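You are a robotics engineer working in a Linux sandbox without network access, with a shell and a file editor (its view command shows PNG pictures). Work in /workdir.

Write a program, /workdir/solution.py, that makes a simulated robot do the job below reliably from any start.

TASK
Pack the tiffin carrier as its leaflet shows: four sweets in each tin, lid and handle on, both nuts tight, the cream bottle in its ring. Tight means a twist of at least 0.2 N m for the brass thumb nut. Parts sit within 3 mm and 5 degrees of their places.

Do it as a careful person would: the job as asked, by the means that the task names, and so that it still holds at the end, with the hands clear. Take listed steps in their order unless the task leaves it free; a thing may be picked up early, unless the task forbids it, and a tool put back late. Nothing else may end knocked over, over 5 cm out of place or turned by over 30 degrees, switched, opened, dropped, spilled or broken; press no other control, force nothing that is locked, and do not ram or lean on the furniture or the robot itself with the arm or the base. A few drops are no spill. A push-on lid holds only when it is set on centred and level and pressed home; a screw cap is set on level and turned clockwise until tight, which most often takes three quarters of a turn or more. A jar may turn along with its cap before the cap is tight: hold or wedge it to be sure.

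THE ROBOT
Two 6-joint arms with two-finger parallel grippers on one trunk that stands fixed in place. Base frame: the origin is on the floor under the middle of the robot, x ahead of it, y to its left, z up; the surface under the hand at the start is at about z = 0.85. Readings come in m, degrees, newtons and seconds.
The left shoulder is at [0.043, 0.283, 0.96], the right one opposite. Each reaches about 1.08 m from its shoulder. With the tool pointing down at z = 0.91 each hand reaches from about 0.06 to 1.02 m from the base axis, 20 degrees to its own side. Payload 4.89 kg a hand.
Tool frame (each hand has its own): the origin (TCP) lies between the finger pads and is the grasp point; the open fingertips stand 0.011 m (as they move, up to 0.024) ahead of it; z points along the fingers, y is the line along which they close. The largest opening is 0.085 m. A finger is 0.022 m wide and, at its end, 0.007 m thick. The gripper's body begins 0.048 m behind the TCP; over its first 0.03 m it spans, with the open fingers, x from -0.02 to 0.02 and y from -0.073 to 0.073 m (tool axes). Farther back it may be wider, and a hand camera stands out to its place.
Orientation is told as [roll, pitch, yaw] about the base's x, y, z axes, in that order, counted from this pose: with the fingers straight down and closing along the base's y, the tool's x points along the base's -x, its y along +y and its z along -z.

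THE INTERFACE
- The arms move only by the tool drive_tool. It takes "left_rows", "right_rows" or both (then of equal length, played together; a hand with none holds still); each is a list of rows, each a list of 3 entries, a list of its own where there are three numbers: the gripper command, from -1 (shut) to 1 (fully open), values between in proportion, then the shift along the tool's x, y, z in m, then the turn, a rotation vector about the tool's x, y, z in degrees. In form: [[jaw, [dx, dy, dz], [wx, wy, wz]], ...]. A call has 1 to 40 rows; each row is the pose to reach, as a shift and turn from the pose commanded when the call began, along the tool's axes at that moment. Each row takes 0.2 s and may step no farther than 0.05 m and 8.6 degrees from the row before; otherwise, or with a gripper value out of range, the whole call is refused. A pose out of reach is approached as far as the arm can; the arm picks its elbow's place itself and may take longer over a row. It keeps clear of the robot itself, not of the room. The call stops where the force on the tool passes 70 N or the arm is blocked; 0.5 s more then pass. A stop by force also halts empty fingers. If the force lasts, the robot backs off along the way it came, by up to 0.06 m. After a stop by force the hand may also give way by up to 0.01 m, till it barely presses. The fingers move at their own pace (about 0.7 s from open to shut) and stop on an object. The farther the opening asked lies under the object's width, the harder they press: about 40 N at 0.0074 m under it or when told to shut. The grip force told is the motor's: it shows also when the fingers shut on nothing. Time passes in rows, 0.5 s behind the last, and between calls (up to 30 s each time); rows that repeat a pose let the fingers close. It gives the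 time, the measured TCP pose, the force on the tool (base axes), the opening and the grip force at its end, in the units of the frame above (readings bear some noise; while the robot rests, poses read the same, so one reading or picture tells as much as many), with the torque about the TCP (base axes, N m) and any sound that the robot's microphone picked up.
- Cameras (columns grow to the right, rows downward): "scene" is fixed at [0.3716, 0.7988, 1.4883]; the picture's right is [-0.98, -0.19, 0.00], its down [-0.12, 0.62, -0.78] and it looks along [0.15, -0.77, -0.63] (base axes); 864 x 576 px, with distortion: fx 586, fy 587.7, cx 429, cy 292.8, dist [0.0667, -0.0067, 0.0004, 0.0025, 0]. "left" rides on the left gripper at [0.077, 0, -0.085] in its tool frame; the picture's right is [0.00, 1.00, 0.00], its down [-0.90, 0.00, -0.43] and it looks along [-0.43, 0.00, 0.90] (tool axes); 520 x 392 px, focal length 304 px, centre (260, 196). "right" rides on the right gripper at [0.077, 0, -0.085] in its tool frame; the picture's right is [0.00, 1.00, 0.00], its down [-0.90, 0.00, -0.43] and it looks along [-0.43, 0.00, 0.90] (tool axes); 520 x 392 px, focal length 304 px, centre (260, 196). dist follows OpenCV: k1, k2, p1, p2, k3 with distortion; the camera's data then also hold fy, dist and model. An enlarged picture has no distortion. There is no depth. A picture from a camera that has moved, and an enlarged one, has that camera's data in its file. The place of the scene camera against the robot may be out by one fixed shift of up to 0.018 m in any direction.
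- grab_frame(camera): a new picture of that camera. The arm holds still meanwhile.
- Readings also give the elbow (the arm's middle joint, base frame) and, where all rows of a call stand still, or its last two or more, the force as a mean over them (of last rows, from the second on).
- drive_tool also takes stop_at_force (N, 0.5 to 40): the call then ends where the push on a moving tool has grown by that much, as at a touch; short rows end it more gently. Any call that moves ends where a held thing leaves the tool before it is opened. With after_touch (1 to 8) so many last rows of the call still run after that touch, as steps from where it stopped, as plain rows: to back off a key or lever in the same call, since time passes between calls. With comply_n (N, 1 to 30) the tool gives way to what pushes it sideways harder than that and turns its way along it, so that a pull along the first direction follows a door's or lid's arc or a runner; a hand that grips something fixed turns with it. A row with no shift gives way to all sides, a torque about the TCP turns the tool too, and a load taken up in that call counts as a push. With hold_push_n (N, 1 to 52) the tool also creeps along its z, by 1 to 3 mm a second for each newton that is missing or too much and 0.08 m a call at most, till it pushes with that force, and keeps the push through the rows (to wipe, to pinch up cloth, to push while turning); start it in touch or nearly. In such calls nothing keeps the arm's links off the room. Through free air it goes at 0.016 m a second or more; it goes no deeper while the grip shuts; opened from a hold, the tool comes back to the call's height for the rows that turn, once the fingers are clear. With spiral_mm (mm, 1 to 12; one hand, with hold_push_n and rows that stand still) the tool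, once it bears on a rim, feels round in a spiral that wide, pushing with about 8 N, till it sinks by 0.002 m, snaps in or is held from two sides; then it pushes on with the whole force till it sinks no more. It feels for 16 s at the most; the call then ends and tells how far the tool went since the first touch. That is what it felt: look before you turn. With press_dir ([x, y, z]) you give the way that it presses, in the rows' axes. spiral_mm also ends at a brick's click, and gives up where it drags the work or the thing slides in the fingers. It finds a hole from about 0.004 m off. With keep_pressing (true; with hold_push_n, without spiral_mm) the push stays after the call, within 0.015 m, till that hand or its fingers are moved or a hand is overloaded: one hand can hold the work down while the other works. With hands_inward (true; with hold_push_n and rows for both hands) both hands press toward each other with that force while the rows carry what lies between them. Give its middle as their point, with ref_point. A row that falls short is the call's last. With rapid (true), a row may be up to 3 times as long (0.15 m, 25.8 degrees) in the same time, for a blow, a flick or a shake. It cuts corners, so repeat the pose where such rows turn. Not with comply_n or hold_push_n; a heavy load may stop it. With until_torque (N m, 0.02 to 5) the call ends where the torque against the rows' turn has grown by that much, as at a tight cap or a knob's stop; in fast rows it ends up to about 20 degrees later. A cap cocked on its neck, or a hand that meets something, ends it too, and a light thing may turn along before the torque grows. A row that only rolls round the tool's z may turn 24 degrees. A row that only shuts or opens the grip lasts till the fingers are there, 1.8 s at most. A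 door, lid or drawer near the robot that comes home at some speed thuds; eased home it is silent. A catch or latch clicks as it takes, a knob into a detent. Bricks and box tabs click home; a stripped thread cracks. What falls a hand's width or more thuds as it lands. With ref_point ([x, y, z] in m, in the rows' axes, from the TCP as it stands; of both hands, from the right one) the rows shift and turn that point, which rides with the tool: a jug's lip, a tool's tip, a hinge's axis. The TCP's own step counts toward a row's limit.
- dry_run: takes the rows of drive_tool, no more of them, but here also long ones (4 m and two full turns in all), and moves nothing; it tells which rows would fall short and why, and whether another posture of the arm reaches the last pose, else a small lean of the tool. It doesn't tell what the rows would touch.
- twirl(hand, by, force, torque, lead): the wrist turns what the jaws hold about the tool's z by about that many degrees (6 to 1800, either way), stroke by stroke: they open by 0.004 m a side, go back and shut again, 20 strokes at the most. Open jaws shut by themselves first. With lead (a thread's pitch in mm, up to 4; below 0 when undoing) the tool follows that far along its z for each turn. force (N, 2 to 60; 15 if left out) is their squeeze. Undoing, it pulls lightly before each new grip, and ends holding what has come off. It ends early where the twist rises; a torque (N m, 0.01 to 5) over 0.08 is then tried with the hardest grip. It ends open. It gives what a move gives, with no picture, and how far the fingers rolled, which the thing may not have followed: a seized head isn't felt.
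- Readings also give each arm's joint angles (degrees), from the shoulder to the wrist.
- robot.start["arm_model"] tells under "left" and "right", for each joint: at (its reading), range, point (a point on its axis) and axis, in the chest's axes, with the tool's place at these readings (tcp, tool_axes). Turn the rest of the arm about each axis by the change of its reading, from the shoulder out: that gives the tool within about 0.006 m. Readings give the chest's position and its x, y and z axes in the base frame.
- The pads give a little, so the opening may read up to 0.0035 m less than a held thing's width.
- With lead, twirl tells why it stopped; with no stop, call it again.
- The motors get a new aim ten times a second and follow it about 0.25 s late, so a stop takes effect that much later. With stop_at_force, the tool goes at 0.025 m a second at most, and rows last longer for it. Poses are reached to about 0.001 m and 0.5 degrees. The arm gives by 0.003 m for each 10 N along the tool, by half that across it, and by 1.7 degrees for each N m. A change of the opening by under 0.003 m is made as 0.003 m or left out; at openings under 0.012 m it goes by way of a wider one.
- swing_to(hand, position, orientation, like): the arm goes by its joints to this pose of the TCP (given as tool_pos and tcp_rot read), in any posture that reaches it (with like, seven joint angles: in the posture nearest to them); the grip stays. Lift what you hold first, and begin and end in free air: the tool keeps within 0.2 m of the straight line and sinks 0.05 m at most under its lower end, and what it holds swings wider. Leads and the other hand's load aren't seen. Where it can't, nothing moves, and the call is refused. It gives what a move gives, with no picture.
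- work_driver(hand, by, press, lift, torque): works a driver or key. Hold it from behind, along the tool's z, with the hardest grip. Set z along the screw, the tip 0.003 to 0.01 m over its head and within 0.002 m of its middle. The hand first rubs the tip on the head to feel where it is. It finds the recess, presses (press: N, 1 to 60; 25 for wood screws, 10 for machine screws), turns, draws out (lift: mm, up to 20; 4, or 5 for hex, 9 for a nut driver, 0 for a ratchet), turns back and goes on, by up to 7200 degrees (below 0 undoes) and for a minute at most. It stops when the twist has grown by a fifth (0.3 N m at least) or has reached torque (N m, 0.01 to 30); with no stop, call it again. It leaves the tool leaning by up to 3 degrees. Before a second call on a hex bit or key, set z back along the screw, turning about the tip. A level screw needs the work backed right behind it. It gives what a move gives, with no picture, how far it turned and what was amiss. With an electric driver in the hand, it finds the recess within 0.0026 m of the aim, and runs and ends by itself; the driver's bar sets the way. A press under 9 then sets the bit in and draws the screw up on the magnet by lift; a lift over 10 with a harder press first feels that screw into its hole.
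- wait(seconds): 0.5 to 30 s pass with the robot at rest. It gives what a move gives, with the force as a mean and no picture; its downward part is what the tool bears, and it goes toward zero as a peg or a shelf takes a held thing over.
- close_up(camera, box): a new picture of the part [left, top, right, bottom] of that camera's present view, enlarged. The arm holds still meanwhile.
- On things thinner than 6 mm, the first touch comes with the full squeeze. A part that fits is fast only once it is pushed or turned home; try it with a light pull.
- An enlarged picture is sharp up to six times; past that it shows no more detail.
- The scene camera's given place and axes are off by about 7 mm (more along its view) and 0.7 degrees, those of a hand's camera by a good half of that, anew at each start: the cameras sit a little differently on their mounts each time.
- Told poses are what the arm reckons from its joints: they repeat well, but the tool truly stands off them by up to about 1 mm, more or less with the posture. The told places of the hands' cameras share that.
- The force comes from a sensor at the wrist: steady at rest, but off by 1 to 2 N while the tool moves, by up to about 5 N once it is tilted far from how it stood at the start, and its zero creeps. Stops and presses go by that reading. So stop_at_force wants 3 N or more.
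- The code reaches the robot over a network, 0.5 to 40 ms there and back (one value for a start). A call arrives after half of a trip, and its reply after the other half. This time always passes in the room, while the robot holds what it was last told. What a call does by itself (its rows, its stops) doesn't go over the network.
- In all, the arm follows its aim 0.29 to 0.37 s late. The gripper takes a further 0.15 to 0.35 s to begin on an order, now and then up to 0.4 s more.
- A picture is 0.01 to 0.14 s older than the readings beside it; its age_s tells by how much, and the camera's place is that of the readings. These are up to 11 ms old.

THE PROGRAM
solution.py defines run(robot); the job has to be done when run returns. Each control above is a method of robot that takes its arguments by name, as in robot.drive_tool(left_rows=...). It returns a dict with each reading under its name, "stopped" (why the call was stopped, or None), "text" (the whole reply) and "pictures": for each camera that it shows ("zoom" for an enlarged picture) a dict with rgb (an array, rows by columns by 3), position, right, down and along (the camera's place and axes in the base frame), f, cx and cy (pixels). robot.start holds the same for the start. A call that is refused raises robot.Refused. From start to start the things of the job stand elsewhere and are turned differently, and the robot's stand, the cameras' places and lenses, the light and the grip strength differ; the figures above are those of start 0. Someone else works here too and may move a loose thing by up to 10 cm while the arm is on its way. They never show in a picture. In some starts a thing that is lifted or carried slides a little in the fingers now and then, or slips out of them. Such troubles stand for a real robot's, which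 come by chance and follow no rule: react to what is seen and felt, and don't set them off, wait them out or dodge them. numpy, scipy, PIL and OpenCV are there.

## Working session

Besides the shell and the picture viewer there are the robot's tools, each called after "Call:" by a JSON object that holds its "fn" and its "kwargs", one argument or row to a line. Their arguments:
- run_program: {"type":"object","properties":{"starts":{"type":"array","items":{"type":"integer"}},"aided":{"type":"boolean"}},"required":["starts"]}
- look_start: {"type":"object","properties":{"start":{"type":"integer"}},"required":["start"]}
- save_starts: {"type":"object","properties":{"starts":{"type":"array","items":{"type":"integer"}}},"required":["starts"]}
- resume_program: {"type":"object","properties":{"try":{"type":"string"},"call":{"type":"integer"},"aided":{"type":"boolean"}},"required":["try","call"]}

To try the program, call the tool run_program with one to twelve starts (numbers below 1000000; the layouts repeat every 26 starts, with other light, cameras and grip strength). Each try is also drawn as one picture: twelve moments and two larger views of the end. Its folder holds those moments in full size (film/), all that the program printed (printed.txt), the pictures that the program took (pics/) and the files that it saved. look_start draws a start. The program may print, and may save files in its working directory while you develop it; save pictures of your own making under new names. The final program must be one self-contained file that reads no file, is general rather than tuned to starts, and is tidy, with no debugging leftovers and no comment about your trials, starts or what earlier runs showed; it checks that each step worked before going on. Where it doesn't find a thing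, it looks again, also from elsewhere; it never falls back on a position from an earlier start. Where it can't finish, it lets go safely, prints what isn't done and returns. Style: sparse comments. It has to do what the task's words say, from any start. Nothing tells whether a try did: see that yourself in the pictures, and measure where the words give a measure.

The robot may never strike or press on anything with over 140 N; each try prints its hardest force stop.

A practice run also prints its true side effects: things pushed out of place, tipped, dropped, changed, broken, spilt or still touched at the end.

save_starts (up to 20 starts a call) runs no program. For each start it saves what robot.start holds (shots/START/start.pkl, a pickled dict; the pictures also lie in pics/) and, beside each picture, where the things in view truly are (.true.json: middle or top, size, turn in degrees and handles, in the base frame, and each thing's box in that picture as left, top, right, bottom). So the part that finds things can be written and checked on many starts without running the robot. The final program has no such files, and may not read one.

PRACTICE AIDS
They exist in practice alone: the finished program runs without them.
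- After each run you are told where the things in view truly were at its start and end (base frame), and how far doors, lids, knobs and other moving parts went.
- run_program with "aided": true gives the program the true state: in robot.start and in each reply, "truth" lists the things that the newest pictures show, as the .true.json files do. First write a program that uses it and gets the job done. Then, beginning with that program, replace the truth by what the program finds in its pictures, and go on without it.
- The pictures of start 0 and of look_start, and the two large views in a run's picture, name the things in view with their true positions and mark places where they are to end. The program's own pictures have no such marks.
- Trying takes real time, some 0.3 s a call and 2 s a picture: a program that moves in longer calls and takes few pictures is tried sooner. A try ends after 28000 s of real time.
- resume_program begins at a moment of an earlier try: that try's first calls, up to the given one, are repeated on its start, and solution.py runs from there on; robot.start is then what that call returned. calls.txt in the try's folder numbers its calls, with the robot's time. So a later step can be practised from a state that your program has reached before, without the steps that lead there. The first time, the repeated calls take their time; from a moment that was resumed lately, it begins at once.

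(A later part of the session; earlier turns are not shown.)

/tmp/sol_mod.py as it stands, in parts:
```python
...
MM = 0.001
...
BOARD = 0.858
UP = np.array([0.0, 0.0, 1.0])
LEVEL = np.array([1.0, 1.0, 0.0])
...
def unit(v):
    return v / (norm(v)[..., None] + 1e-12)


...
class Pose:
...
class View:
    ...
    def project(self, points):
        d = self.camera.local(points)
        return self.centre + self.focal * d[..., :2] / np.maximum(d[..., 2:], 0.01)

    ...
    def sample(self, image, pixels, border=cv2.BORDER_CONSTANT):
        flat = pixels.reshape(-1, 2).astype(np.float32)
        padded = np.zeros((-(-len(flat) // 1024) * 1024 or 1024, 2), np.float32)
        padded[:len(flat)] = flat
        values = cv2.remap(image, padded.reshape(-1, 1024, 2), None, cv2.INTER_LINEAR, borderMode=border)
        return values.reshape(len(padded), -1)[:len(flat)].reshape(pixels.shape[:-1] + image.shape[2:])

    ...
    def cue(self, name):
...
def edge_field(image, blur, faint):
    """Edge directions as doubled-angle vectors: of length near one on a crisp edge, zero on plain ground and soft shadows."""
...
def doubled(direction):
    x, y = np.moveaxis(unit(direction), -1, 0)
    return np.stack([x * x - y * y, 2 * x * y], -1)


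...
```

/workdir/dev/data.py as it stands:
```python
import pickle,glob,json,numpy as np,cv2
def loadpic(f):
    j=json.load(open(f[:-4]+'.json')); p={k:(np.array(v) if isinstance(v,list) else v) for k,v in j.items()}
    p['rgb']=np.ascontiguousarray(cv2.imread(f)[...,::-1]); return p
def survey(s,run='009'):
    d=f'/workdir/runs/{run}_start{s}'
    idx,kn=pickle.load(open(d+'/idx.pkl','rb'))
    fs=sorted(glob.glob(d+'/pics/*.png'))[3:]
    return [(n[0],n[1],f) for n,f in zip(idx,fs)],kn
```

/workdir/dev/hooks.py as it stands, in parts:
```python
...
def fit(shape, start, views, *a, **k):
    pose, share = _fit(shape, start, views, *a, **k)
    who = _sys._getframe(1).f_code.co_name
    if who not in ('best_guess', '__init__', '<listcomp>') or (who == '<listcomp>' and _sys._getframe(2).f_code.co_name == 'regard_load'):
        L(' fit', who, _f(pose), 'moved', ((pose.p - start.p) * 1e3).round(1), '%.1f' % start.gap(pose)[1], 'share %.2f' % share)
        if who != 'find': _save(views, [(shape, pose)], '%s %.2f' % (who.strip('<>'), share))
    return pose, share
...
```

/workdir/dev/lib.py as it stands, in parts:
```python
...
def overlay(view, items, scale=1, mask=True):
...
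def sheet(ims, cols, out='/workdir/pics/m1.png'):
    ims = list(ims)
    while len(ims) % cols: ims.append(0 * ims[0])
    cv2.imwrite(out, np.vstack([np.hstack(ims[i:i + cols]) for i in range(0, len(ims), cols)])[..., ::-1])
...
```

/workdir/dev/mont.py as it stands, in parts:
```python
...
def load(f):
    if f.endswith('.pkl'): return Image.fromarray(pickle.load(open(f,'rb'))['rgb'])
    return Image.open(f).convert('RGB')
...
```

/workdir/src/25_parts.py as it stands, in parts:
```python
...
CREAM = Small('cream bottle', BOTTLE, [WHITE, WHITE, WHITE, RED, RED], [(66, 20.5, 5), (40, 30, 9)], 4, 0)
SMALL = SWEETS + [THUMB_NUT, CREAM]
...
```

```bash
cd /workdir; cat src/50_job.py; cat dev/hooks.py dev/build.py dev/ov.py dev/mont.py; ls dev
```

```text
# ---------------------------------------------------------------- handling

DETOUR = 100


def all_round(pose, step=5):
    return [pose.spun(yaw) for yaw in range(0, 360, step)]


class Handler(Cell):
    """Finds, takes and sets down loose things."""

    def tightness(self, arm, pose, opening, obstacles):
        """A penalty for lack of room, at this pose and on the way up from it."""
        low = pose(corners(gripper_boxes(opening)))
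        if (low[:, 2] < np.where(self.board.inset(low) > -2 * MM, BOARD, TABLE) + 2.5 * MM).any():
            return np.inf
        least = ROOMY
        starts = [pose, pose.backed(0.04)] if tilt_of(-pose.axis) > 2 else [pose]
        for rise, start in itertools.product(np.arange(0, self.carrier.height + 0.03 - pose.p[2], 0.025), starts):
            least = min(least, arm.clearance(start.raised(rise), opening, obstacles))
            if least < 1.2 * MM:
                return np.inf
        return 12 * np.log(ROOMY / least)

    def best_seat(self, arm, load, hold, seats, rise):
        """Of the poses (in base axes) that the load may take, the one that suits the arm best, with its cost."""
        obstacles, to_tool = self.obstacles(seats[0].p), load.pose.inverse()
        options = [(arm.effort((seat @ to_tool).raised(rise)) + arm.effort(seat @ to_tool) / 4, seat) for seat in seats]
        return cheapest(options, lambda seat: self.tightness(arm, seat @ to_tool, self.release_opening(load.kind, hold), obstacles))

    @staticmethod
    def release_opening(kind, hold):
        return hold.width + (5 if kind.small else 12) * MM

    def best_hold(self, arm, thing, seats, rise):
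        obstacles = self.obstacles(thing.middle, without=thing)

        def penalty(hold):
            tight = self.tightness(arm, hold.pose, hold.open, obstacles)
            if thing.kind.small or tight == np.inf:
                return tight
            load = Thing(thing.kind, hold.pose.inverse() @ thing.pose)
            return tight + min(self.best_seat(arm, load, hold, seats, rise)[0], DETOUR)

        cost, hold = cheapest([(hold.cost + arm.effort(hold.pose.backed(0.05)), hold) for hold in thing.kind.holds(thing.pose)], penalty)
        if thing.kind.small:
            cost += min(DETOUR, *(arm.effort(Pose(seat.p + (rise + 0.03) * UP, DOWN)) for seat in seats[::len(seats) // 2]))
        return cost, hold

    def stances(self, spot):
        for tin in [thing.pose for thing in self.loose if thing.kind in TINS] + [self.carrier.top_pose] * (self.carrier.top.kind in TINS):
            if norm(tin.local(spot)[:2]) < 52 * MM:
                return [(axis, tin.p[2] + (9 if odds == 1 else 12) * MM, odds) for axis, odds in STANCES]
        return list(self.board.stances(spot))

    def inspect(self, arm, thing):
        """Looks closely at a thing and corrects what is known of it. Returns whether it is as sure as needed."""
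        views = self.circle_round(arm, thing.middle, thing.kind.radius + 25 * MM, without=thing)
        thing.inspected = True
        if thing.kind.small:
            found = identify(thing.pose.p, views, self.stances(thing.pose.p), reach=12 * MM)
            if found.score < 0.2:
                self.loose.remove(thing)
                return False
            thing.kind, thing.pose, thing.score = found.kind, found.pose, found.score
            return thing.score > 0.27
        thing.pose, thing.score = fit(thing.kind.shape, thing.pose, views, (4, 4, 2, 2, 2, 5), (6, 3, 1.5, 0.8))
        return thing.score > 0.5

    def seek(self, kind, seats, rise):
        """A thing of this kind, looked at closely, with the arm and the hold to take it by."""
        likely = [thing for thing in self.loose if thing.kind is kind and thing.score > (0.17 if kind is THUMB_NUT else 0.28)]
        for thing in sorted(likely, key=lambda thing: (thing.score < 0.3) * 200 + thing.pose.tilt - 20 * thing.score):
            cost, arm = min(((self.best_hold(arm, thing, seats, rise)[0], arm) for arm in self.arms), key=lambda entry: entry[0])
            if cost == np.inf:
                continue
            if not kind.soft:
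                self.carrier.measure(self.sight_carrier(arm))
            if not self.inspect(arm, thing) or thing.kind is not kind:
                break
            hold = self.best_hold(arm, thing, seats, rise)[1]
            if hold:
                return arm, thing, hold
        raise Trouble(f'no {kind.name} was found that can be taken')

    def sight_carrier(self, arm, count=3):
        top = self.carrier.top_pose
        target = vec(*top.p[:2], (top.p[2] + BOARD + ROD_TOP) / 2)
        views = []
        for back, side in ((0.13, 0.09), (0.06, 0), (0.13, -0.09))[::3 - count or 1]:
            if self.view_from(arm, target, vec(target[0] - back, target[1] + side * arm.sign, self.carrier.height + 0.17)):
                views.append(arm.look_at(target, 0.115))
        return views

    def pick(self, arm, thing, hold):
        kind = thing.kind
        self.go(arm, hold.pose.backed(0.04), hold.open)
        view = arm.look_at(thing.middle, kind.radius + 12 * MM)
        if kind.small:
            found = best_guess(kind, [(thing.pose, 1, (1.5, 1.5, 0.3, 0.3, 0.3, 0.3))], [view], lattice(4 * MM))
            pose, there = found.pose, found.score > 0.14
        else:
            pose, share = fit(kind.shape, thing.pose, [view], (1.5, 1.5, 0.5, 0.3, 0.3, 1), (3, 1.5, 0.8))
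            there = share > 0.4
        if not there:
            raise Trouble(f'the {kind.name} is no longer there')
        goal = pose @ thing.pose.inverse() @ hold.pose
        if goal.backed(0.04).gap(arm.pose)[0] > 0.8 * MM:
            arm.move(goal.backed(0.03))
        if arm.touch(goal) and goal.gap(arm.pose)[0] > 3 * MM:
            arm.move(goal.backed(0.04))
            raise Trouble(f'the fingers met something at the {kind.name}')
        arm.hold, arm.load = hold, Thing(kind, arm.pose.inverse() @ pose)
        self.loose.remove(thing)
        arm.grip(hold.shut)
        if kind.soft and arm.squeeze < 1.8:
            arm.grip(hold.width + 3 * MM)
            arm.grip(hold.shut - 1.5 * MM)
        arm.move(arm.lowered_to_reach(arm.aim.raised(0.06), arm.aim.p[2] + 0.02), step=0.02)
        arm.regard_load()

    def let_go(self, arm):
        """Opens the fingers a little and draws them back. Returns the thing as it was left."""
        thing = Thing(arm.load.kind, arm.pose @ arm.load.pose)
        arm.grip(max(self.release_opening(thing.kind, arm.hold), arm.opening + 4 * MM))
        arm.load = None
        arm.move(arm.aim.backed(0.04), step=0.015)
        return thing

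    def free_spots(self, arm, radius):
        cells = GRID[::5, ::5].reshape(-1, 3) + BOARD * UP
        cells = cells[self.board.inset(cells) > 60 * MM]
        taken = np.vstack([self.carrier.body] + [thing.body for thing in self.loose])
        space = cKDTree(taken[:, :2]).query(cells[:, :2])[0] - radius
        merit = np.minimum(space, 0.05) - 0.08 * norm(cells - self.board.pose(vec(-0.05, -0.05 * arm.sign, 0)))
        spots = []
        for k in np.argsort(-merit):
            if space[k] > 8 * MM and all(norm(cells[k] - spot) > 0.05 for spot in spots) and len(spots) < 6:
                spots.append(cells[k])
        return spots

    def set_aside(self, arm):
        """Sets the load down on a free part of the board: upright if the arm can, else lying ready to be stood up."""
        kind = arm.load.kind
        stances = [[UP]]
        if kind.small:
            stances += [[turn(heading(yaw) * tilt) @ UP for yaw in range(0, 360, 30)] for tilt in range(5, kind.steady + 1, 5)]
            stances += [[turn(vec(tilt, 0, 0)) @ UP for tilt in (86, -86)]]
        for axes, spot in itertools.product(stances, self.free_spots(arm, kind.radius)):
            poses = [Pose(spot + UP * (kind.shape.depth(axis) if kind.small else 0), turn(lean_of(axis))) for axis in axes]
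            seat = self.best_seat(arm, arm.load, arm.hold, [q for pose in poses for q in all_round(pose, 15)], 0.05)[1]
            if seat:
                break
        else:
            raise Trouble(f'there is no room to set the {kind.name} down')
        self.go(arm, (seat @ arm.load.pose.inverse()).raised(0.03))
        arm.regard_load()
        tool = seat @ arm.load.pose.inverse()
        tool = Pose(seat.p - arm.aim.R @ arm.load.pose.p, arm.aim.R) if kind.small else tool
        arm.touch(tool.raised(BOARD - MM - tool(arm.load.body)[:, 2].min()), step=3 * MM)
        self.loose.append(self.let_go(arm))

    def recover(self):
        """Empties the hands and looks everything over again."""
        for arm in self.arms:
            if arm.load and arm.holds():
                self.set_aside(arm)
            arm.load = None
        self.survey()


# ---------------------------------------------------------------- the job

class Packer(Handler):
    def next_step(self):
        """The part that the leaflet asks for next, the poses it may end in, the height to come from and how to put it there."""
        carrier = self.carrier
        count = len(carrier.layers) - 1
        if carrier.free_slots:
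            kind = SWEETS[count - 1]
            return kind, all_round(self.slot_pose(kind, carrier.free_slots[0])), 45 * MM, self.put_sweet
        if count < 5:
            kind = (TINS + [COVER, YOKE])[count]
            return kind, all_round(carrier.pose.raised(kind.seat), 180), ROD_TOP + 8 * MM - kind.eyelet - kind.seat, self.put_layer
        if len(carrier.nuts) < 2:
            seats = [q for side in (1, -1) if side not in carrier.nuts for q in all_round(self.nut_pose(side), 15)]
            return THUMB_NUT, seats, 15 * MM, self.put_nut
        if carrier.bottle is None:
            return CREAM, all_round(self.bottle_pose(), 15), 35 * MM, self.put_bottle
        return None

    def slot_pose(self, kind, slot):
        return self.carrier.top_pose @ Pose(vec(*slot, 9) * MM + UP * kind.shape.height / 2)

    def nut_pose(self, side):
        return self.carrier.pose @ Pose([side * ROD, 0, ROD_TOP + NUT.height / 2])

    def bottle_pose(self):
        return self.carrier.pose @ Pose(vec(0, 92.3, 4) * MM + UP * BOTTLE.height / 2)

    def advance(self):
        kind, seats, rise, _ = self.next_step()
        arm, thing, hold = self.seek(kind, seats, rise)
        self.pick(arm, thing, hold)
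        _, seats, rise, put = self.next_step()
        askew = tilt_of(-arm.load.pose.axis) > 14
        seat = None if askew else self.best_seat(arm, arm.load, hold, seats, rise)[1]
        if seat is None:
            self.set_aside(arm)
        else:
            put(arm, seat, rise)

    def put_layer(self, arm, seat, rise):
        carrier, kind = self.carrier, arm.load.kind
        local = carrier.pose.inverse() @ seat

        def tool(height, shift=(0, 0, 0)):
            return (carrier.pose @ local).shifted(shift).raised(height) @ arm.load.pose.inverse()

        self.go(arm, arm.lowered_to_reach(tool(rise + 20 * MM), tool(rise).p[2]))
        for shift in [(0, 0, 0)] * 2 + [1.6 * MM * heading(yaw) for yaw in range(0, 360, 60)]:
            arm.regard_load()
            carrier.measure([arm.look_at(carrier.pose(UP * 0.12), 0.15)], (1, 1, 0.3, 0.1, 0.1, 0.3), 0.3)
            arm.move(tool(rise, shift))
            if not arm.touch(tool(rise - 17 * MM, shift), step=2 * MM):
                break
            arm.move(tool(rise, shift))
        else:
            raise Trouble(f'the {kind.name} does not go on the rods')
        arm.touch(tool(-6 * MM), force=5)
        self.let_go(arm)
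        carrier.layers.append(Thing(kind, Pose(UP * kind.seat)))
        carrier.sweets = {}
        carrier.measure(self.sight_carrier(arm), (2, 2, 3, 2, 2, 2))

    def put_sweet(self, arm, seat, rise):
        carrier, kind = self.carrier, arm.load.kind
        local = carrier.top_pose.inverse() @ seat

        def tool(height):
            return (carrier.top_pose @ local).raised(height) @ arm.load.pose.inverse()

        self.go(arm, arm.lowered_to_reach(tool(0).at_height(carrier.height + 0.05), tool(rise).p[2]))
        for height in (25 * MM, 12 * MM):
            arm.regard_load()
            carrier.measure([arm.look_at(carrier.top_pose(UP * 0.03), 0.08)], (2, 2, 0.3, 0.1, 0.1, 1))
            arm.move(tool(height), step=0.03)
        arm.touch(tool(0.5 * MM), step=2 * MM)
        self.let_go(arm)
        carrier.sweets[carrier.free_slots[0]] = Thing(kind, local)
        self.check_sweets(arm)

    def check_sweets(self, arm):
        """Any sweet that does not stand in its ring counts as loose again."""
        carrier, views = self.carrier, []
        target = carrier.top_pose(UP * 0.025)
        for back, side in ((0.02, 0.04), (0.08, -0.04)):
            if self.view_from(arm, target, vec(target[0] - back, target[1] - side * arm.sign, carrier.height + 0.12)):
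                views.append(arm.look_at(target, 0.07))
        carrier.measure(views, (2, 2, 0.5, 0.2, 0.2, 1))
        for slot, sweet in list(carrier.sweets.items()):
            seat = self.slot_pose(sweet.kind, slot)
            found = best_guess(sweet.kind, [(seat, 1, (2, 2, 1.5, 5, 5, 0.1))], views, lattice(4 * MM))
            if found.score < 0.2 or norm(found.pose.p - seat.p) > 2.6 * MM or found.pose.tilt > 5:
                del carrier.sweets[slot]
                self.loose.append(identify(seat.p, views, self.stances(seat.p), [sweet.kind], 16 * MM))

    def put_nut(self, arm, seat, rise):
        raise SystemExit

    def put_bottle(self, arm, seat, rise):
        raise SystemExit


def run(robot):
    packer = Packer(robot)
    packer.prepare()
    packer.survey()
    for _ in range(60):
        if packer.next_step() is None:
            break
        try:
            packer.advance()
        except Trouble as trouble:
            print('Trying again:', trouble)
            packer.recover()


# ---- development hooks
import pickle as _pk, base64 as _b64, zlib as _zl, io as _io, time as _time, traceback as _tb
_S = dict(calls=0, t=0.0, n=0, log=None, robot=None, truth={}, pic=0)
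def L(*a):
    _S['log'].write('[%d %.0f] ' % (_S['calls'], _S['t']) + ' '.join(str(x) for x in a) + '\n'); _S['log'].flush()
def _f(p): return '(%s t%.1f y%.1f)' % (' '.join('%.1f' % v for v in p.p * 1e3), p.tilt, p.yaw)
_KINDS = {k.name: k for k in SMALL + TINS + [COVER, YOKE, BASE]}
class _P(_pk.Pickler):
    def persistent_id(self, o):
        if o is _S['robot']: return 'robot'
        if isinstance(o, Kind): return o.name
        if isinstance(o, type) and o.__name__ in ('Packer', 'Arm', 'Carrier', 'Thing', 'Pose', 'Board', 'Hold'): return '#' + o.__name__
class _U(_pk.Unpickler):
    def persistent_load(self, i): return _S['robot'] if i == 'robot' else globals()[i[1:]] if i[0] == '#' else _KINDS[i]
def _plain(o):
    if isinstance(o, Kind): return ('K', o.name)
    if o is _S['robot']: return ('R',)
    if type(o).__name__ in ('Packer', 'Arm', 'Carrier', 'Thing', 'Pose', 'Board', 'Hold'): return ('O', type(o).__name__, _plain(o.__dict__))
    if isinstance(o, dict): return ('D', [(k, _plain(v)) for k, v in o.items()])
    if isinstance(o, list): return ('L', [_plain(v) for v in o])
    if isinstance(o, np.ndarray): return ('A', o.tolist())
    return ('V', o.item() if isinstance(o, np.generic) else o)
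def _rich(o):
    t = o[0]
    if t == 'K': return _KINDS[o[1]]
    if t == 'R': return _S['robot']
    if t == 'O':
        x = object.__new__(globals()[o[1]]); x.__dict__.update(_rich(o[2])); return x
    if t == 'D': return {k: _rich(v) for k, v in o[1]}
    if t == 'L': return [_rich(v) for v in o[1]]
    if t == 'A': return np.array(o[1])
    return o[1]
def _overlay(view, items, text):
    s = 260 / view.rgb.shape[0]
    im = cv2.resize(view.rgb, None, fx=s, fy=s, interpolation=cv2.INTER_AREA)
    c = cv2.resize(view.clear, im.shape[1::-1], interpolation=cv2.INTER_NEAREST)
    im[cv2.morphologyEx(c, cv2.MORPH_GRADIENT, np.ones((2, 2))) > 0] = (0, 255, 255)
    for shape, pose in items:
        P, T, N, cue, shown = shape.edges(pose.local(view.camera.p))
        for u in view.project(pose(P[shown])):
            if abs(u).max() < 3000: cv2.circle(im, tuple(np.round(((u + .5) * s - .5) * 16).astype(int)), 12, (255, 0, 0), -1, cv2.LINE_AA, 4)
    cv2.putText(im, text, (2, 12), 0, 0.42, (255, 255, 255), 3); cv2.putText(im, text, (2, 12), 0, 0.42, (200, 0, 0), 1)
    return im
def _save(views, items, tag):
    ims = [_overlay(v, items, '%d %s' % (_S['calls'], tag)) for v in views[:3]]
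    _S['pic'] += 1
    cv2.imwrite('ov_%04d_%04d_%s.jpg' % (_S['calls'], _S['pic'], tag.split()[0]), np.hstack(ims)[..., ::-1], [1, 88])
def _truth(name, p):
    c = [t for t in _S['truth'].get('last', []) if name.split()[0] in t['name']]
    if not c: return ''
    t = min(c, key=lambda t: norm(np.array(t['centre']) - p))
    return 'err %s tilt %s' % (((p - t['centre']) * 1e3).round(1), t['tilt'])
import sys as _sys
_fit, _bg = fit, best_guess
def fit(shape, start, views, *a, **k):
    pose, share = _fit(shape, start, views, *a, **k)
    who = _sys._getframe(1).f_code.co_name
    if who not in ('best_guess', '__init__', '<listcomp>') or (who == '<listcomp>' and _sys._getframe(2).f_code.co_name == 'regard_load'):
        L(' fit', who, _f(pose), 'moved', ((pose.p - start.p) * 1e3).round(1), '%.1f' % start.gap(pose)[1], 'share %.2f' % share)
        if who != 'find': _save(views, [(shape, pose)], '%s %.2f' % (who.strip('<>'), share))
    return pose, share
def best_guess(kind, guesses, views, *a, **k):
    th = _bg(kind, guesses, views, *a, **k)
    who = _sys._getframe(1).f_code.co_name
    if who != 'identify':
        L(' guess', who, kind.name, _f(th.pose), 'moved', ((th.pose.p - guesses[0][0].p) * 1e3).round(1), 'score %.2f' % th.score, _truth(kind.name, th.pose.p))
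        _save([v.patch(th.pose.p, kind.radius + 0.014) for v in views], [(kind.shape, th.pose)], '%s %.2f' % (who, th.score))
    return th
_id = identify
def identify(spot, views, *a, **k):
    th = _id(spot, views, *a, **k)
    who = _sys._getframe(1).f_code.co_name
    if who != 'find_small' or th.score > 0.15: L(' identify', who, th.kind.name, _f(th.pose), 'score %.2f' % th.score, _truth(th.kind.name, th.pose.p) if who != 'find_small' else '')
    if who != 'find_small': _save([v.patch(th.pose.p, th.kind.radius + 0.014) for v in views], [(th.kind.shape, th.pose)], '%s %.2f' % (who, th.score))
    return th
def _trace(cls, name, show=None):
    f = getattr(cls, name)
    def g(self, *a, **k):
        t0 = _time.process_time()
        try: r = f(self, *a, **k)
        except Trouble as e:
            L('TROUBLE in', name, e); raise
        if show: L(name, show(self, r, *a, **k), 'cpu %.1f' % (_time.process_time() - t0))
        return r
    setattr(cls, name, g)
_trace(Arm, 'touch', lambda s, r, goal, **k: '%s %s left %s F %s T %s' % (s.side, r, ((s.pose.p - goal.p) * 1e3).round(1), s.force.round(1), s.torque.round(2)))
_trace(Arm, 'grip', lambda s, r, o: '%s asked %.1f width %.1f squeeze %.1f' % (s.side, o * 1e3, s.width * 1e3, s.squeeze))
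_trace(Arm, 'regard_load', lambda s, r: '%s %s w %.1f sq %.1f' % (s.load.kind.name, _f(s.load.pose), s.width * 1e3, s.squeeze))
_trace(Handler, 'seek', lambda s, r, *a: '%s %s %s hold %s yaw %.0f lean %s' % (r[0].side, r[1].kind.name, _f(r[1].pose), (r[2].pose.p * 1e3).round(0), *[np.round(v) for v in yaw_and_lean(r[2].pose.R)]))
_trace(Handler, 'set_aside', lambda s, r, arm: _f(s.loose[-1].pose))
_trace(Cell, 'survey', lambda s, r: ' '.join('%s:%.2f/%.0f' % (t.kind.name[:4], t.score, t.pose.tilt) for t in s.loose))
_trace(Cell, 'calibrate', lambda s, r, arm, tin: '%s %s %s' % (r, (arm.fix[:3] * 1e3).round(1), np.degrees(arm.fix[3:]).round(2)))
_adv = Packer.advance
def _advance(self):
    open('state_%04d.txt' % _S['calls'], 'w').write(_b64.b64encode(_zl.compress(_pk.dumps(_plain(self)))).decode())
    L('=== STEP', self.next_step()[0].name)
    _S['n'] += 1
    if STOP_AT and STOP_AT(self) or _S['n'] > MAX_STEPS: raise SystemExit
    return _adv(self)
Packer.advance = _advance
_rec = Packer.recover
def _recover(self):
    _S['troubles'] = _S.get('troubles', 0) + 1
    if _S['troubles'] > MAX_TROUBLES: raise SystemExit
    return _rec(self)
Packer.recover = _recover
_run = run
def run(robot):
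    _S['robot'] = robot; _S['log'] = open('log.txt', 'w'); _S['calls'] = CALL0
    def note(r):
        if 'time' in r: _S['t'] = r['time']
        if r.get('truth') is not None and r.get('pictures'): _S['truth']['last'] = r['truth'] if isinstance(r['truth'], list) else r['truth']['things']
        return r
    for nm in ('grab_frame', 'close_up', 'drive_tool', 'wait', 'twirl', 'swing_to', 'dry_run', 'work_driver'):
        def wrapf(f, nm=nm):
            def g(**k):
                _S['calls'] += 1
                r = note(f(**k))
                if r.get('stopped') and 'stop_at_force' not in k or nm == 'twirl' or VERBOSE(k): L(nm, 'stopped:', r.get('stopped'), '|', ' ; '.join(x for x in r['text'].split('\n') if not any(w in x for w in ('joint', 'elbow', 'chest', 'time:', ('left_' if 'right_rows' in k or k.get('hand') == 'right' else 'right_')))) if nm == 'twirl' or VERBOSE(k) else '')
                return r
            return g
        setattr(robot, nm, wrapf(getattr(robot, nm)))
    if STATE:
        state = _rich(_pk.loads(_zl.decompress(_b64.b64decode(STATE))))
        def init(self, robot): self.__dict__.update(state.__dict__)
        Packer.__init__ = init; Packer.prepare = lambda self: None
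        sv = Packer.survey
        def once(self): Packer.survey = sv
        Packer.survey = once
    try: (EXPERIMENT or _run)(robot)
    except SystemExit: L('exit')
    except Exception:
        L(_tb.format_exc()); print(_tb.format_exc()[-600:])
    L('END')
MAX_STEPS = 36; MAX_TROUBLES = 0; STOP_AT = None; STATE = None; CALL0 = 0; EXPERIMENT = None
def VERBOSE(k): return any(key in k for key in ('until_torque', 'hold_push_n', 'comply_n'))
"""build.py [final] | [resume RUN CALL] [extra file or code ...]"""
import sys, glob, os
a = sys.argv[1:]
s = ''.join(open(f).read() for f in sorted(glob.glob('/workdir/src/*.py')))
if a[:1] != ['final']:
    s += open('/workdir/dev/hooks.py').read()
    if a[:1] == ['resume']:
        s += 'STATE = %r\nCALL0 = %d\n' % (open('/workdir/runs/%s/state_%04d.txt' % (a[1], int(a[2]))).read(), int(a[2])); a = a[3:]
    for x in a: s += (open(x).read() if os.path.exists(x) else x) + '\n'
compile(s, 'solution.py', 'exec')
open('/workdir/solution.py', 'w').write(s); print(len(s.splitlines()), 'lines')
"""ov.py RUN from to [pattern]: sheet of overlays"""
import sys, glob, cv2, numpy as np, re
run, a, b = sys.argv[1], int(sys.argv[2]), int(sys.argv[3]); pat = sys.argv[4] if len(sys.argv) > 4 else ''
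fs = [f for f in sorted(glob.glob(f'/workdir/runs/{run}/ov_*.jpg')) if a <= int(f.split('ov_')[1][:4]) <= b and re.search(pat, f.split('ov_')[1])]
rows, row, W = [], [], 1750
for f in fs:
    im = cv2.imread(f)
    if sum(i.shape[1] for i in row) + im.shape[1] > W: rows.append(row); row = []
    row.append(im)
rows.append(row); rows = [np.hstack(r) for r in rows[:5]]; w = max(r.shape[1] for r in rows)
cv2.imwrite('/workdir/pics/m1.png', np.vstack([np.pad(r, ((0, 0), (0, w - r.shape[1]), (0, 0))) for r in rows])); print(len(fs))
import sys,pickle,numpy as np
from PIL import Image, ImageDraw
def load(f):
    if f.endswith('.pkl'): return Image.fromarray(pickle.load(open(f,'rb'))['rgb'])
    return Image.open(f).convert('RGB')
def mont(out,files,cols=3,scale=1.0):
    ims=[load(f) for f in files]
    w=int(ims[0].width*scale);h=int(ims[0].height*scale)
    rows=(len(ims)+cols-1)//cols
    M=Image.new('RGB',(w*cols,h*rows))
    for i,im in enumerate(ims):
        im=im.resize((w,h),Image.LANCZOS)
        ImageDraw.Draw(im).text((3,3),files[i].split('/')[-1],fill=(255,0,0))
        M.paste(im,((i%cols)*w,(i//cols)*h))
    M.save(out)
if __name__=='__main__':
    mont(sys.argv[1],sys.argv[4:],int(sys.argv[2]),float(sys.argv[3]))
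base0.py
build.py
cands.pkl
data.py
exp_close.py
exp_g2.py
exp_g3.py
exp_grip.py
exp_survey.py
fit0.py
fix.pkl
geo2.py
geo3.py
geo_tin.py
hooks.py
large.pkl
lib.py
mont.py
ov.py
t1.py
t10.py
t11.py
t12.py
t2.py
t3.py
t4.py
t5.py
t6.py
t7.py
t8.py
t9.py
```

View /workdir/start0/pics/000_scene.png

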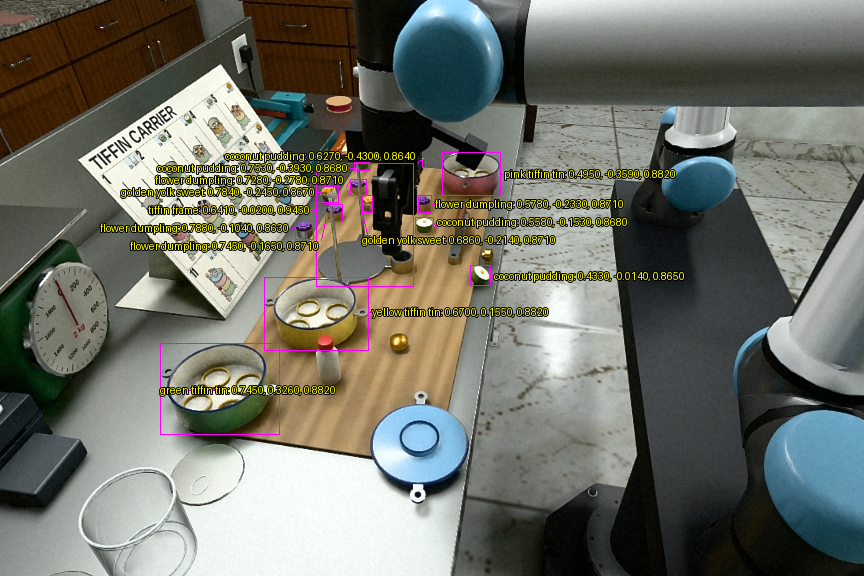

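```bash
cd /workdir; cat dev/lib.py dev/exp_close.py; ls runs/019_start26 | head -30; ls shots | head -50
```

```text
import glob, os, sys, json, pickle, time
_src = ''.join(open(f).read() for f in sorted(glob.glob('/workdir/src/*.py')))
open('/tmp/sol_mod.py', 'w').write(_src)
sys.path.insert(0, '/tmp')
from sol_mod import *
import sol_mod as S
from data import loadpic, survey
np.set_printoptions(precision=2, suppress=True, linewidth=200)
def overlay(view, items, scale=1, mask=True):
    im = cv2.resize(view.rgb, None, fx=scale, fy=scale, interpolation=cv2.INTER_CUBIC if scale > 1 else cv2.INTER_AREA)
    if mask:
        c = cv2.resize(view.clear, im.shape[1::-1], interpolation=cv2.INTER_NEAREST)
        im[cv2.morphologyEx(c, cv2.MORPH_GRADIENT, np.ones((2, 2))) > 0] = (0, 255, 255)
    for shape, pose in items:
        P, T, N, cue, shown = shape.edges(pose.local(view.camera.p))
        for u in view.project(pose(P[shown])):
            if abs(u).max() < 3000: cv2.circle(im, tuple(np.round(((u + .5) * scale - .5) * 16).astype(int)), 16, (255, 0, 0), -1, cv2.LINE_AA, 4)
    return im
def label(im, text):
    cv2.putText(im, text, (2, 12), 0, 0.42, (255, 255, 255), 3); cv2.putText(im, text, (2, 12), 0, 0.42, (200, 0, 0), 1); return im
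def sheet(ims, cols, out='/workdir/pics/m1.png'):
    ims = list(ims)
    while len(ims) % cols: ims.append(0 * ims[0])
    cv2.imwrite(out, np.vstack([np.hstack(ims[i:i + cols]) for i in range(0, len(ims), cols)])[..., ::-1])
STARTS = [26, 27, 28, 29, 30, 35, 36, 37, 42, 45, 46]
def dataset(s, tags=('sv', 'tile')):
    d = glob.glob(f'/workdir/runs/01[23]_start{s}')[0]
    log, known, fix = pickle.load(open(d + '/idx.pkl', 'rb'))
    fs = sorted(glob.glob(d + '/pics/*.png'))[3:]
    out = {t: [] for t in tags}
    for (tag, side), f in zip(log, fs):
        t = tag.rstrip('0123')
        if t in out:
            v = View(loadpic(f), fix[side], .085); v.side = side; out[t].append(v)
    return out, known
def EXPERIMENT(robot):
    p = Packer(robot); out = []
    r = robot.dry_run(right_rows=[[1, [0.3, 0, 0], [0, 0, 0]]]); L({k: v for k, v in r.items() if k != 'pictures'})
    r = robot.dry_run(right_rows=[[1, [0.0, 0, 0.1], [0, 0, 0]]]); L({k: v for k, v in r.items() if k != 'pictures'})
    for kind in SMALL:
        arm = p.arms[1 if kind.soft else 0]
        thing = min([t for t in p.loose if t.kind is kind and t.score > 0.35 and t.pose.tilt < 5], key=lambda t: norm(t.pose.p - [0.6, -0.2, 0.87]))
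        p.inspect(arm, thing); views = []
        ob = p.obstacles(thing.middle, without=thing)
        for yaw in (-110, -55, 0, 55, 110):
            for lean in (0, -22):
                R = tool_axes(yaw) @ turn([0, lean, 0])
                pose = Pose(thing.middle + UP * (kind.shape.height / 2 + 0.012), R).backed(0.04)
                if arm.reaches(pose) and p.tightness(arm, pose, 0.085, ob) < 8:
                    p.go(arm, pose, 0.085); views.append(arm.look_at(thing.middle, kind.radius + 0.01))
        out.append((kind.name, thing.pose.p, [dict(rgb=v.rgb, p=v.camera.p, R=v.camera.R, f=v.focal, c=v.centre, clear=v.clear) for v in views]))
        L(kind.name, len(views))
        if kind is SWEETS[2]:
            hold = p.best_hold(arm, thing, all_round(thing.pose), 0.03)[1]
            p.go(arm, hold.pose.backed(0.04), hold.open); arm.touch(hold.pose)
            for w in (31, 30, 29, 28): arm.grip(w * MM); arm.grip(0.037)
            arm.move(hold.pose.backed(0.05))
    _pk.dump(out, open('close.pkl', 'wb'))
calls.txt
close.pkl
film
film.png
log.txt
ov_0132_0001_inspect.jpg
ov_0158_0002_inspect.jpg
ov_0184_0003_inspect.jpg
ov_0224_0004_inspect.jpg
ov_0250_0005_inspect.jpg
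pics
printed.txt
solution.py
0
1
10
11
12
13
14
15
16
17
18
19
2
20
21
22
23
24
25
3
4
5
6
7
8
9
```

```bash
cd /workdir; export OMP_NUM_THREADS=1 OPENBLAS_NUM_THREADS=1; cat > dev/t13.py <<'E'
from lib import *
data = pickle.load(open('/workdir/runs/019_start26/close.pkl','rb'))
def mk(d):
    v = object.__new__(View); v.rgb=d['rgb']; v.camera=Pose(d['p'],d['R']); v.focal=d['f']; v.centre=d['c']; v.clear=d['clear']; v.cache={}; return v
K={k.name:k for k in SMALL}
D={n:(K[n],Pose(p),[mk(d) for d in vs]) for n,p,vs in data}
if __name__=='__main__':
    ims=[]
    for n,(k,pose,vs) in D.items():
        pose,sh=fit(k.shape,pose,vs,(2,2,1,.1,.1,.1),(2.5,1.5,1))
        print(n,pose.p*1e3,sh,len(vs))
        for v in (vs[2],vs[3],vs[4],vs[5]):
            ims.append(overlay(v,[(k.shape,pose)],0.8))
    sheet(ims[:12],4)
    sheet(ims[12:],4,'/workdir/pics/m2.png')
E
cd dev; python3 t13.py
```

```text
coconut pudding [ 558.   -153.39  869.54] 0.6903353057199211 10
golden yolk sweet [ 686.05 -214.39  872.16] 0.714548802946593 10
flower dumpling [ 577.89 -233.41  871.99] 0.7100371747211895 10
thumb nut [533.56 180.37 867.72] 0.7247706422018348 10
cream bottle [615.54 262.44 895.84] 0.8390977443609022 10
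```

View /workdir/pics/m1.png

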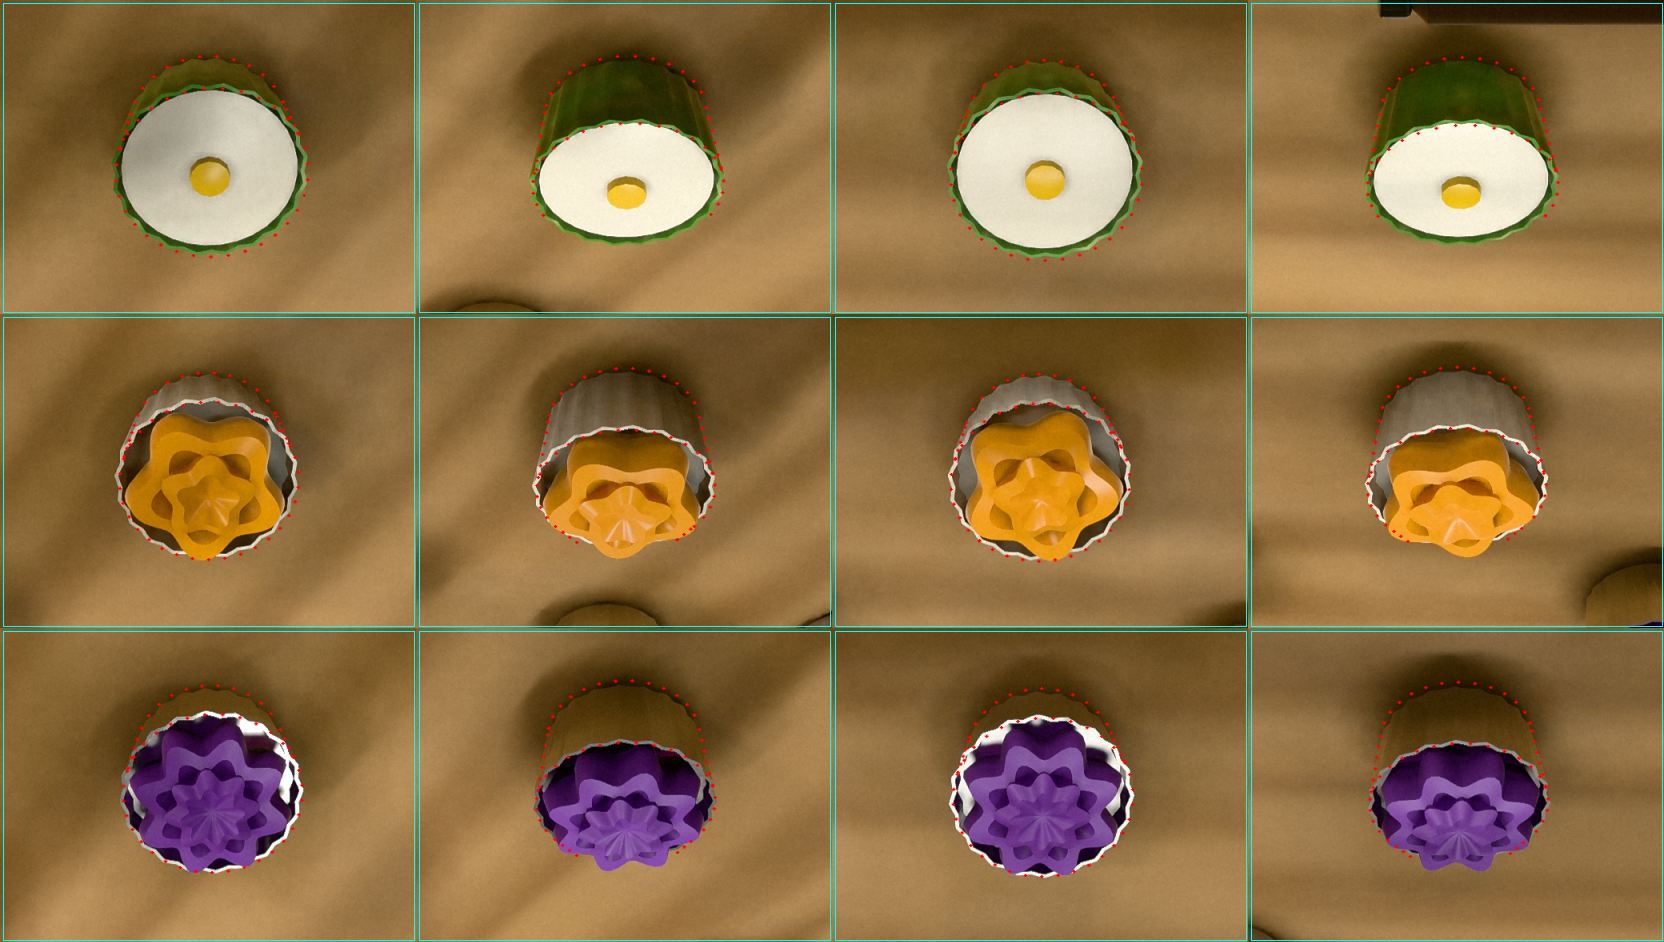

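View /workdir/pics/m2.png

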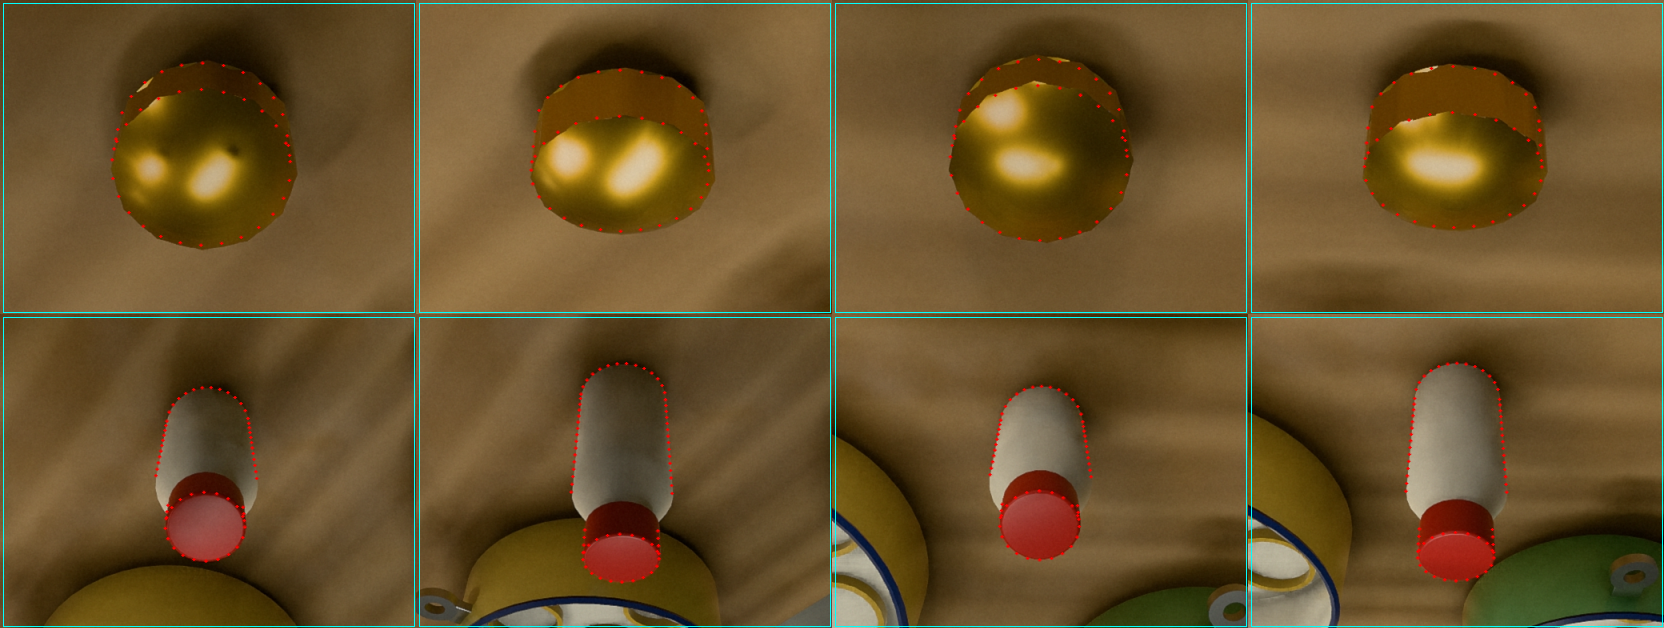

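```bash
cd /workdir/dev; export OMP_NUM_THREADS=1 OPENBLAS_NUM_THREADS=1; cat > t14.py <<'E'
from t13 import *
from scipy.optimize import minimize
from scipy.ndimage import gaussian_filter
def field(v,kind):
    if kind not in v.cache:
        if kind=='edge': v.cache[kind]=cv2.GaussianBlur(edge_field(v.cue('any'),1.5,0.03),(0,0),1.0)
        if kind=='ridge':
            g=np.log(v.rgb.astype(np.float32).mean(2)+20); v.cache[kind]=(cv2.GaussianBlur(g,(0,0),2.5)-cv2.GaussianBlur(g,(0,0),7))[...,None]
    return v.cache[kind]
def score(vs,c,r,z,kind,near):
    a=np.linspace(0,2*np.pi,120,endpoint=False); rad=np.c_[np.cos(a),np.sin(a),0*a]; tot=0
    for v in vs:
        P=np.r_[c,BOARD+z*MM]+r*MM*rad
        m=(rad@unit((v.camera.p-P[0])*LEVEL)>near)
        u=v.project(P[m]); f=v.sample(field(v,kind),u)
        if kind=='edge':
            t=doubled(v.project(P[m]+1e-4*np.cross(UP,rad[m]))-u); tot+=(f*t).sum(1).mean()
        else: tot+=f.mean()
    return tot/len(vs)
ims=[]
import matplotlib; matplotlib.use('Agg'); import matplotlib.pyplot as plt
fig,ax=plt.subplots(2,5,figsize=(20,9))
for j,(n,(k,pose,vs)) in enumerate(D.items()):
    pose,sh=fit(k.shape,pose,vs,(2,2,1,.1,.1,.1),(2.5,1.5,1))
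    rs=np.arange(6,19,.25); zs=np.arange(-2,27,.4) if k is not CREAM else np.arange(45,78,.4)
    for i,near in enumerate((0.2,-2)):
        M=np.array([[score(vs,pose.p[:2],r,z,'edge',near) for r in rs] for z in zs])
        ax[i,j].imshow(M,origin='lower',extent=(rs[0],rs[-1],zs[0],zs[-1]),aspect='auto'); ax[i,j].set_title(n); ax[i,j].grid(alpha=.3)
        pk=[(M[a,b].round(2),rs[b],zs[a].round(1)) for a,b in zip(*np.nonzero((M==maximum_filter(M,5))&(M>0.25)))]
        print(n,near,[tuple(map(float,p)) for p in sorted(pk)[::-1][:6]])
plt.tight_layout(); plt.savefig('/workdir/pics/m1.png',dpi=75)
E
python3 t14.py
```

```text
Traceback (most recent call last):
  File "/workdir/dev/t14.py", line 21, in <module>
    import matplotlib; matplotlib.use('Agg'); import matplotlib.pyplot as plt
    ^^^^^^^^^^^^^^^^^
ModuleNotFoundError: No module named 'matplotlib'
```

```bash
cd /workdir/dev; export OMP_NUM_THREADS=1 OPENBLAS_NUM_THREADS=1; sed -i '/matplotlib/d;/plt\./d;/ax\[i,j\]/d' t14.py; python3 t14.py
```

```text
coconut pudding 0.2 [(0.82, 15.5, 18.0), (0.74, 16.75, 19.2), (0.54, 14.75, 2.4), (0.33, 11.75, -1.2)]
coconut pudding -2 [(0.82, 15.5, 18.0), (0.27, 14.5, 2.0)]
golden yolk sweet 0.2 [(0.75, 16.5, 19.2), (0.51, 15.0, 2.8), (0.42, 8.25, 23.6), (0.34, 8.0, 10.0)]
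golden yolk sweet -2 [(0.66, 16.25, 19.2), (0.31, 13.75, 23.6)]
flower dumpling 0.2 [(0.71, 16.75, 19.2), (0.47, 14.75, 2.4), (0.4, 13.5, -0.8), (0.33, 8.5, 24.0), (0.27, 13.0, 9.2), (0.26, 9.25, 10.8)]
flower dumpling -2 [(0.65, 16.5, 18.8), (0.31, 14.0, 23.6)]
thumb nut 0.2 [(0.58, 13.5, 4.8), (0.43, 13.5, 14.8)]
thumb nut -2 [(0.48, 13.75, 14.8), (0.31, 13.75, 5.2)]
cream bottle 0.2 [(0.88, 10.25, 61.8), (0.76, 10.25, 73.4)]
cream bottle -2 [(0.81, 10.25, 73.4), (0.46, 10.25, 61.8)]
```

```bash
cd /workdir; cat dev/t7.py; grep -a "grip\|lift" runs/020_start26/log.txt | head -20; grep -a "grip" runs/018_start26/log.txt | head; nproc; tail -3 runs/018_start28/log.txt
```

```text
from lib import *
from multiprocessing import Pool
C=pickle.load(open('cands.pkl','rb'))
def work(s):
    D,kn=dataset(s,('tile',)); b,cs=C[s]; t=time.time(); lines=[]; ims=[]; ok=[]; fp=[]
    tr=[t_ for t_ in kn if 'tiffin' not in t_['name']]
    for c in cs[:22]:
        X=c+(BOARD+0.012)*UP
        vs=[v for v in D['tile'] if v.sees(X+np.array([[.015,0,0],[-.015,0,0],[0,.015,0],[0,-.015,0]])).all()]
        vs=sorted(vs,key=lambda v:norm(v.camera.p-X))[:6]
        th=identify(X,vs,b.stances(X))
        T=min(tr,key=lambda t:norm(np.array(t['centre'])[:2]-c[:2])); e=(th.pose.p-T['centre'])*1e3
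        bad=False
        if norm(np.array(T['centre'])[:2]-c[:2])<0.014:
            bad=th.kind.name!=T['name'] or norm(e)>2.5 or abs(tilt_of(th.pose.axis)-T['tilt'])>8
            if bad: lines.append(f"   {s} BAD {T['name']} tilt {T['tilt']} -> {th.kind.name} {th.score:.2f} tilt {tilt_of(th.pose.axis):.0f} err {e} nv {len(vs)}")
            else: ok.append(th.score)
        else:
            fp.append('%s%.2f/%.0f'%(th.kind.name[:3],th.score,tilt_of(th.pose.axis))); bad=th.score>0.22 and not(th.kind.name in('thumb nut','cream bottle') and tilt_of(th.pose.axis)<5 and th.score>.5)
        if bad and vs:
            for v in (vs+vs)[:2]: ims.append(label(overlay(v.patch(X,0.04),[(th.kind.shape,th.pose)],1,False),f'{s} {th.kind.name[:4]} {th.score:.2f} {tilt_of(th.pose.axis):.0f}'))
    print(s,'ok',len(ok),'min %.2f med %.2f'%(min(ok),np.median(ok)),'other',' '.join(fp),'%.0fs'%(time.time()-t)); print(*lines,sep='\n',end='\n' if lines else '',flush=True)
    return ims
if __name__=='__main__':
    ss=[int(a) for a in sys.argv[1:]] or STARTS
    with Pool(2) as p: ims=sum(p.map(work,ss,1),[])
    sheet(ims[:72],12)
[134 80] grip right asked 36.0 width 36.1 squeeze 0.1 cpu 0.0
[135 82] grip right asked 32.0 width 32.3 squeeze 0.3 cpu 0.0
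[142 98] grip right asked 44.0 width 44.0 squeeze 0.1 cpu 0.0
[155 115] grip right asked 36.0 width 36.1 squeeze 0.0 cpu 0.0
[156 117] grip right asked 31.0 width 31.7 squeeze 0.6 cpu 0.0
[163 133] grip right asked 44.0 width 44.4 squeeze 0.1 cpu 0.0
[176 149] grip right asked 36.0 width 35.6 squeeze 0.1 cpu 0.0
[177 151] grip right asked 30.0 width 29.9 squeeze 0.3 cpu 0.0
[184 167] grip right asked 44.0 width 44.0 squeeze 0.0 cpu 0.0
[197 184] grip right asked 30.0 width 30.8 squeeze 0.4 cpu 0.0
[204 200] grip right asked 44.0 width 44.4 squeeze 0.1 cpu 0.0
[140 113] grip left asked 0.0 width 4.0 squeeze 28.9 cpu 0.0
[149 132] grip left asked 15.0 width 14.7 squeeze 0.0 cpu 0.0
[168 159] grip right asked 27.5 width 28.8 squeeze 2.7 cpu 0.0
[179 172] grip right asked 38.0 width 38.1 squeeze 0.0 cpu 0.0
[285 245] grip right asked 27.5 width 28.8 squeeze 2.2 cpu 0.0
[296 258] grip right asked 38.0 width 38.5 squeeze 0.1 cpu 0.0
2
<run_path>.Trouble: the right arm did not arrive (out of reach)

[29 39] END
```

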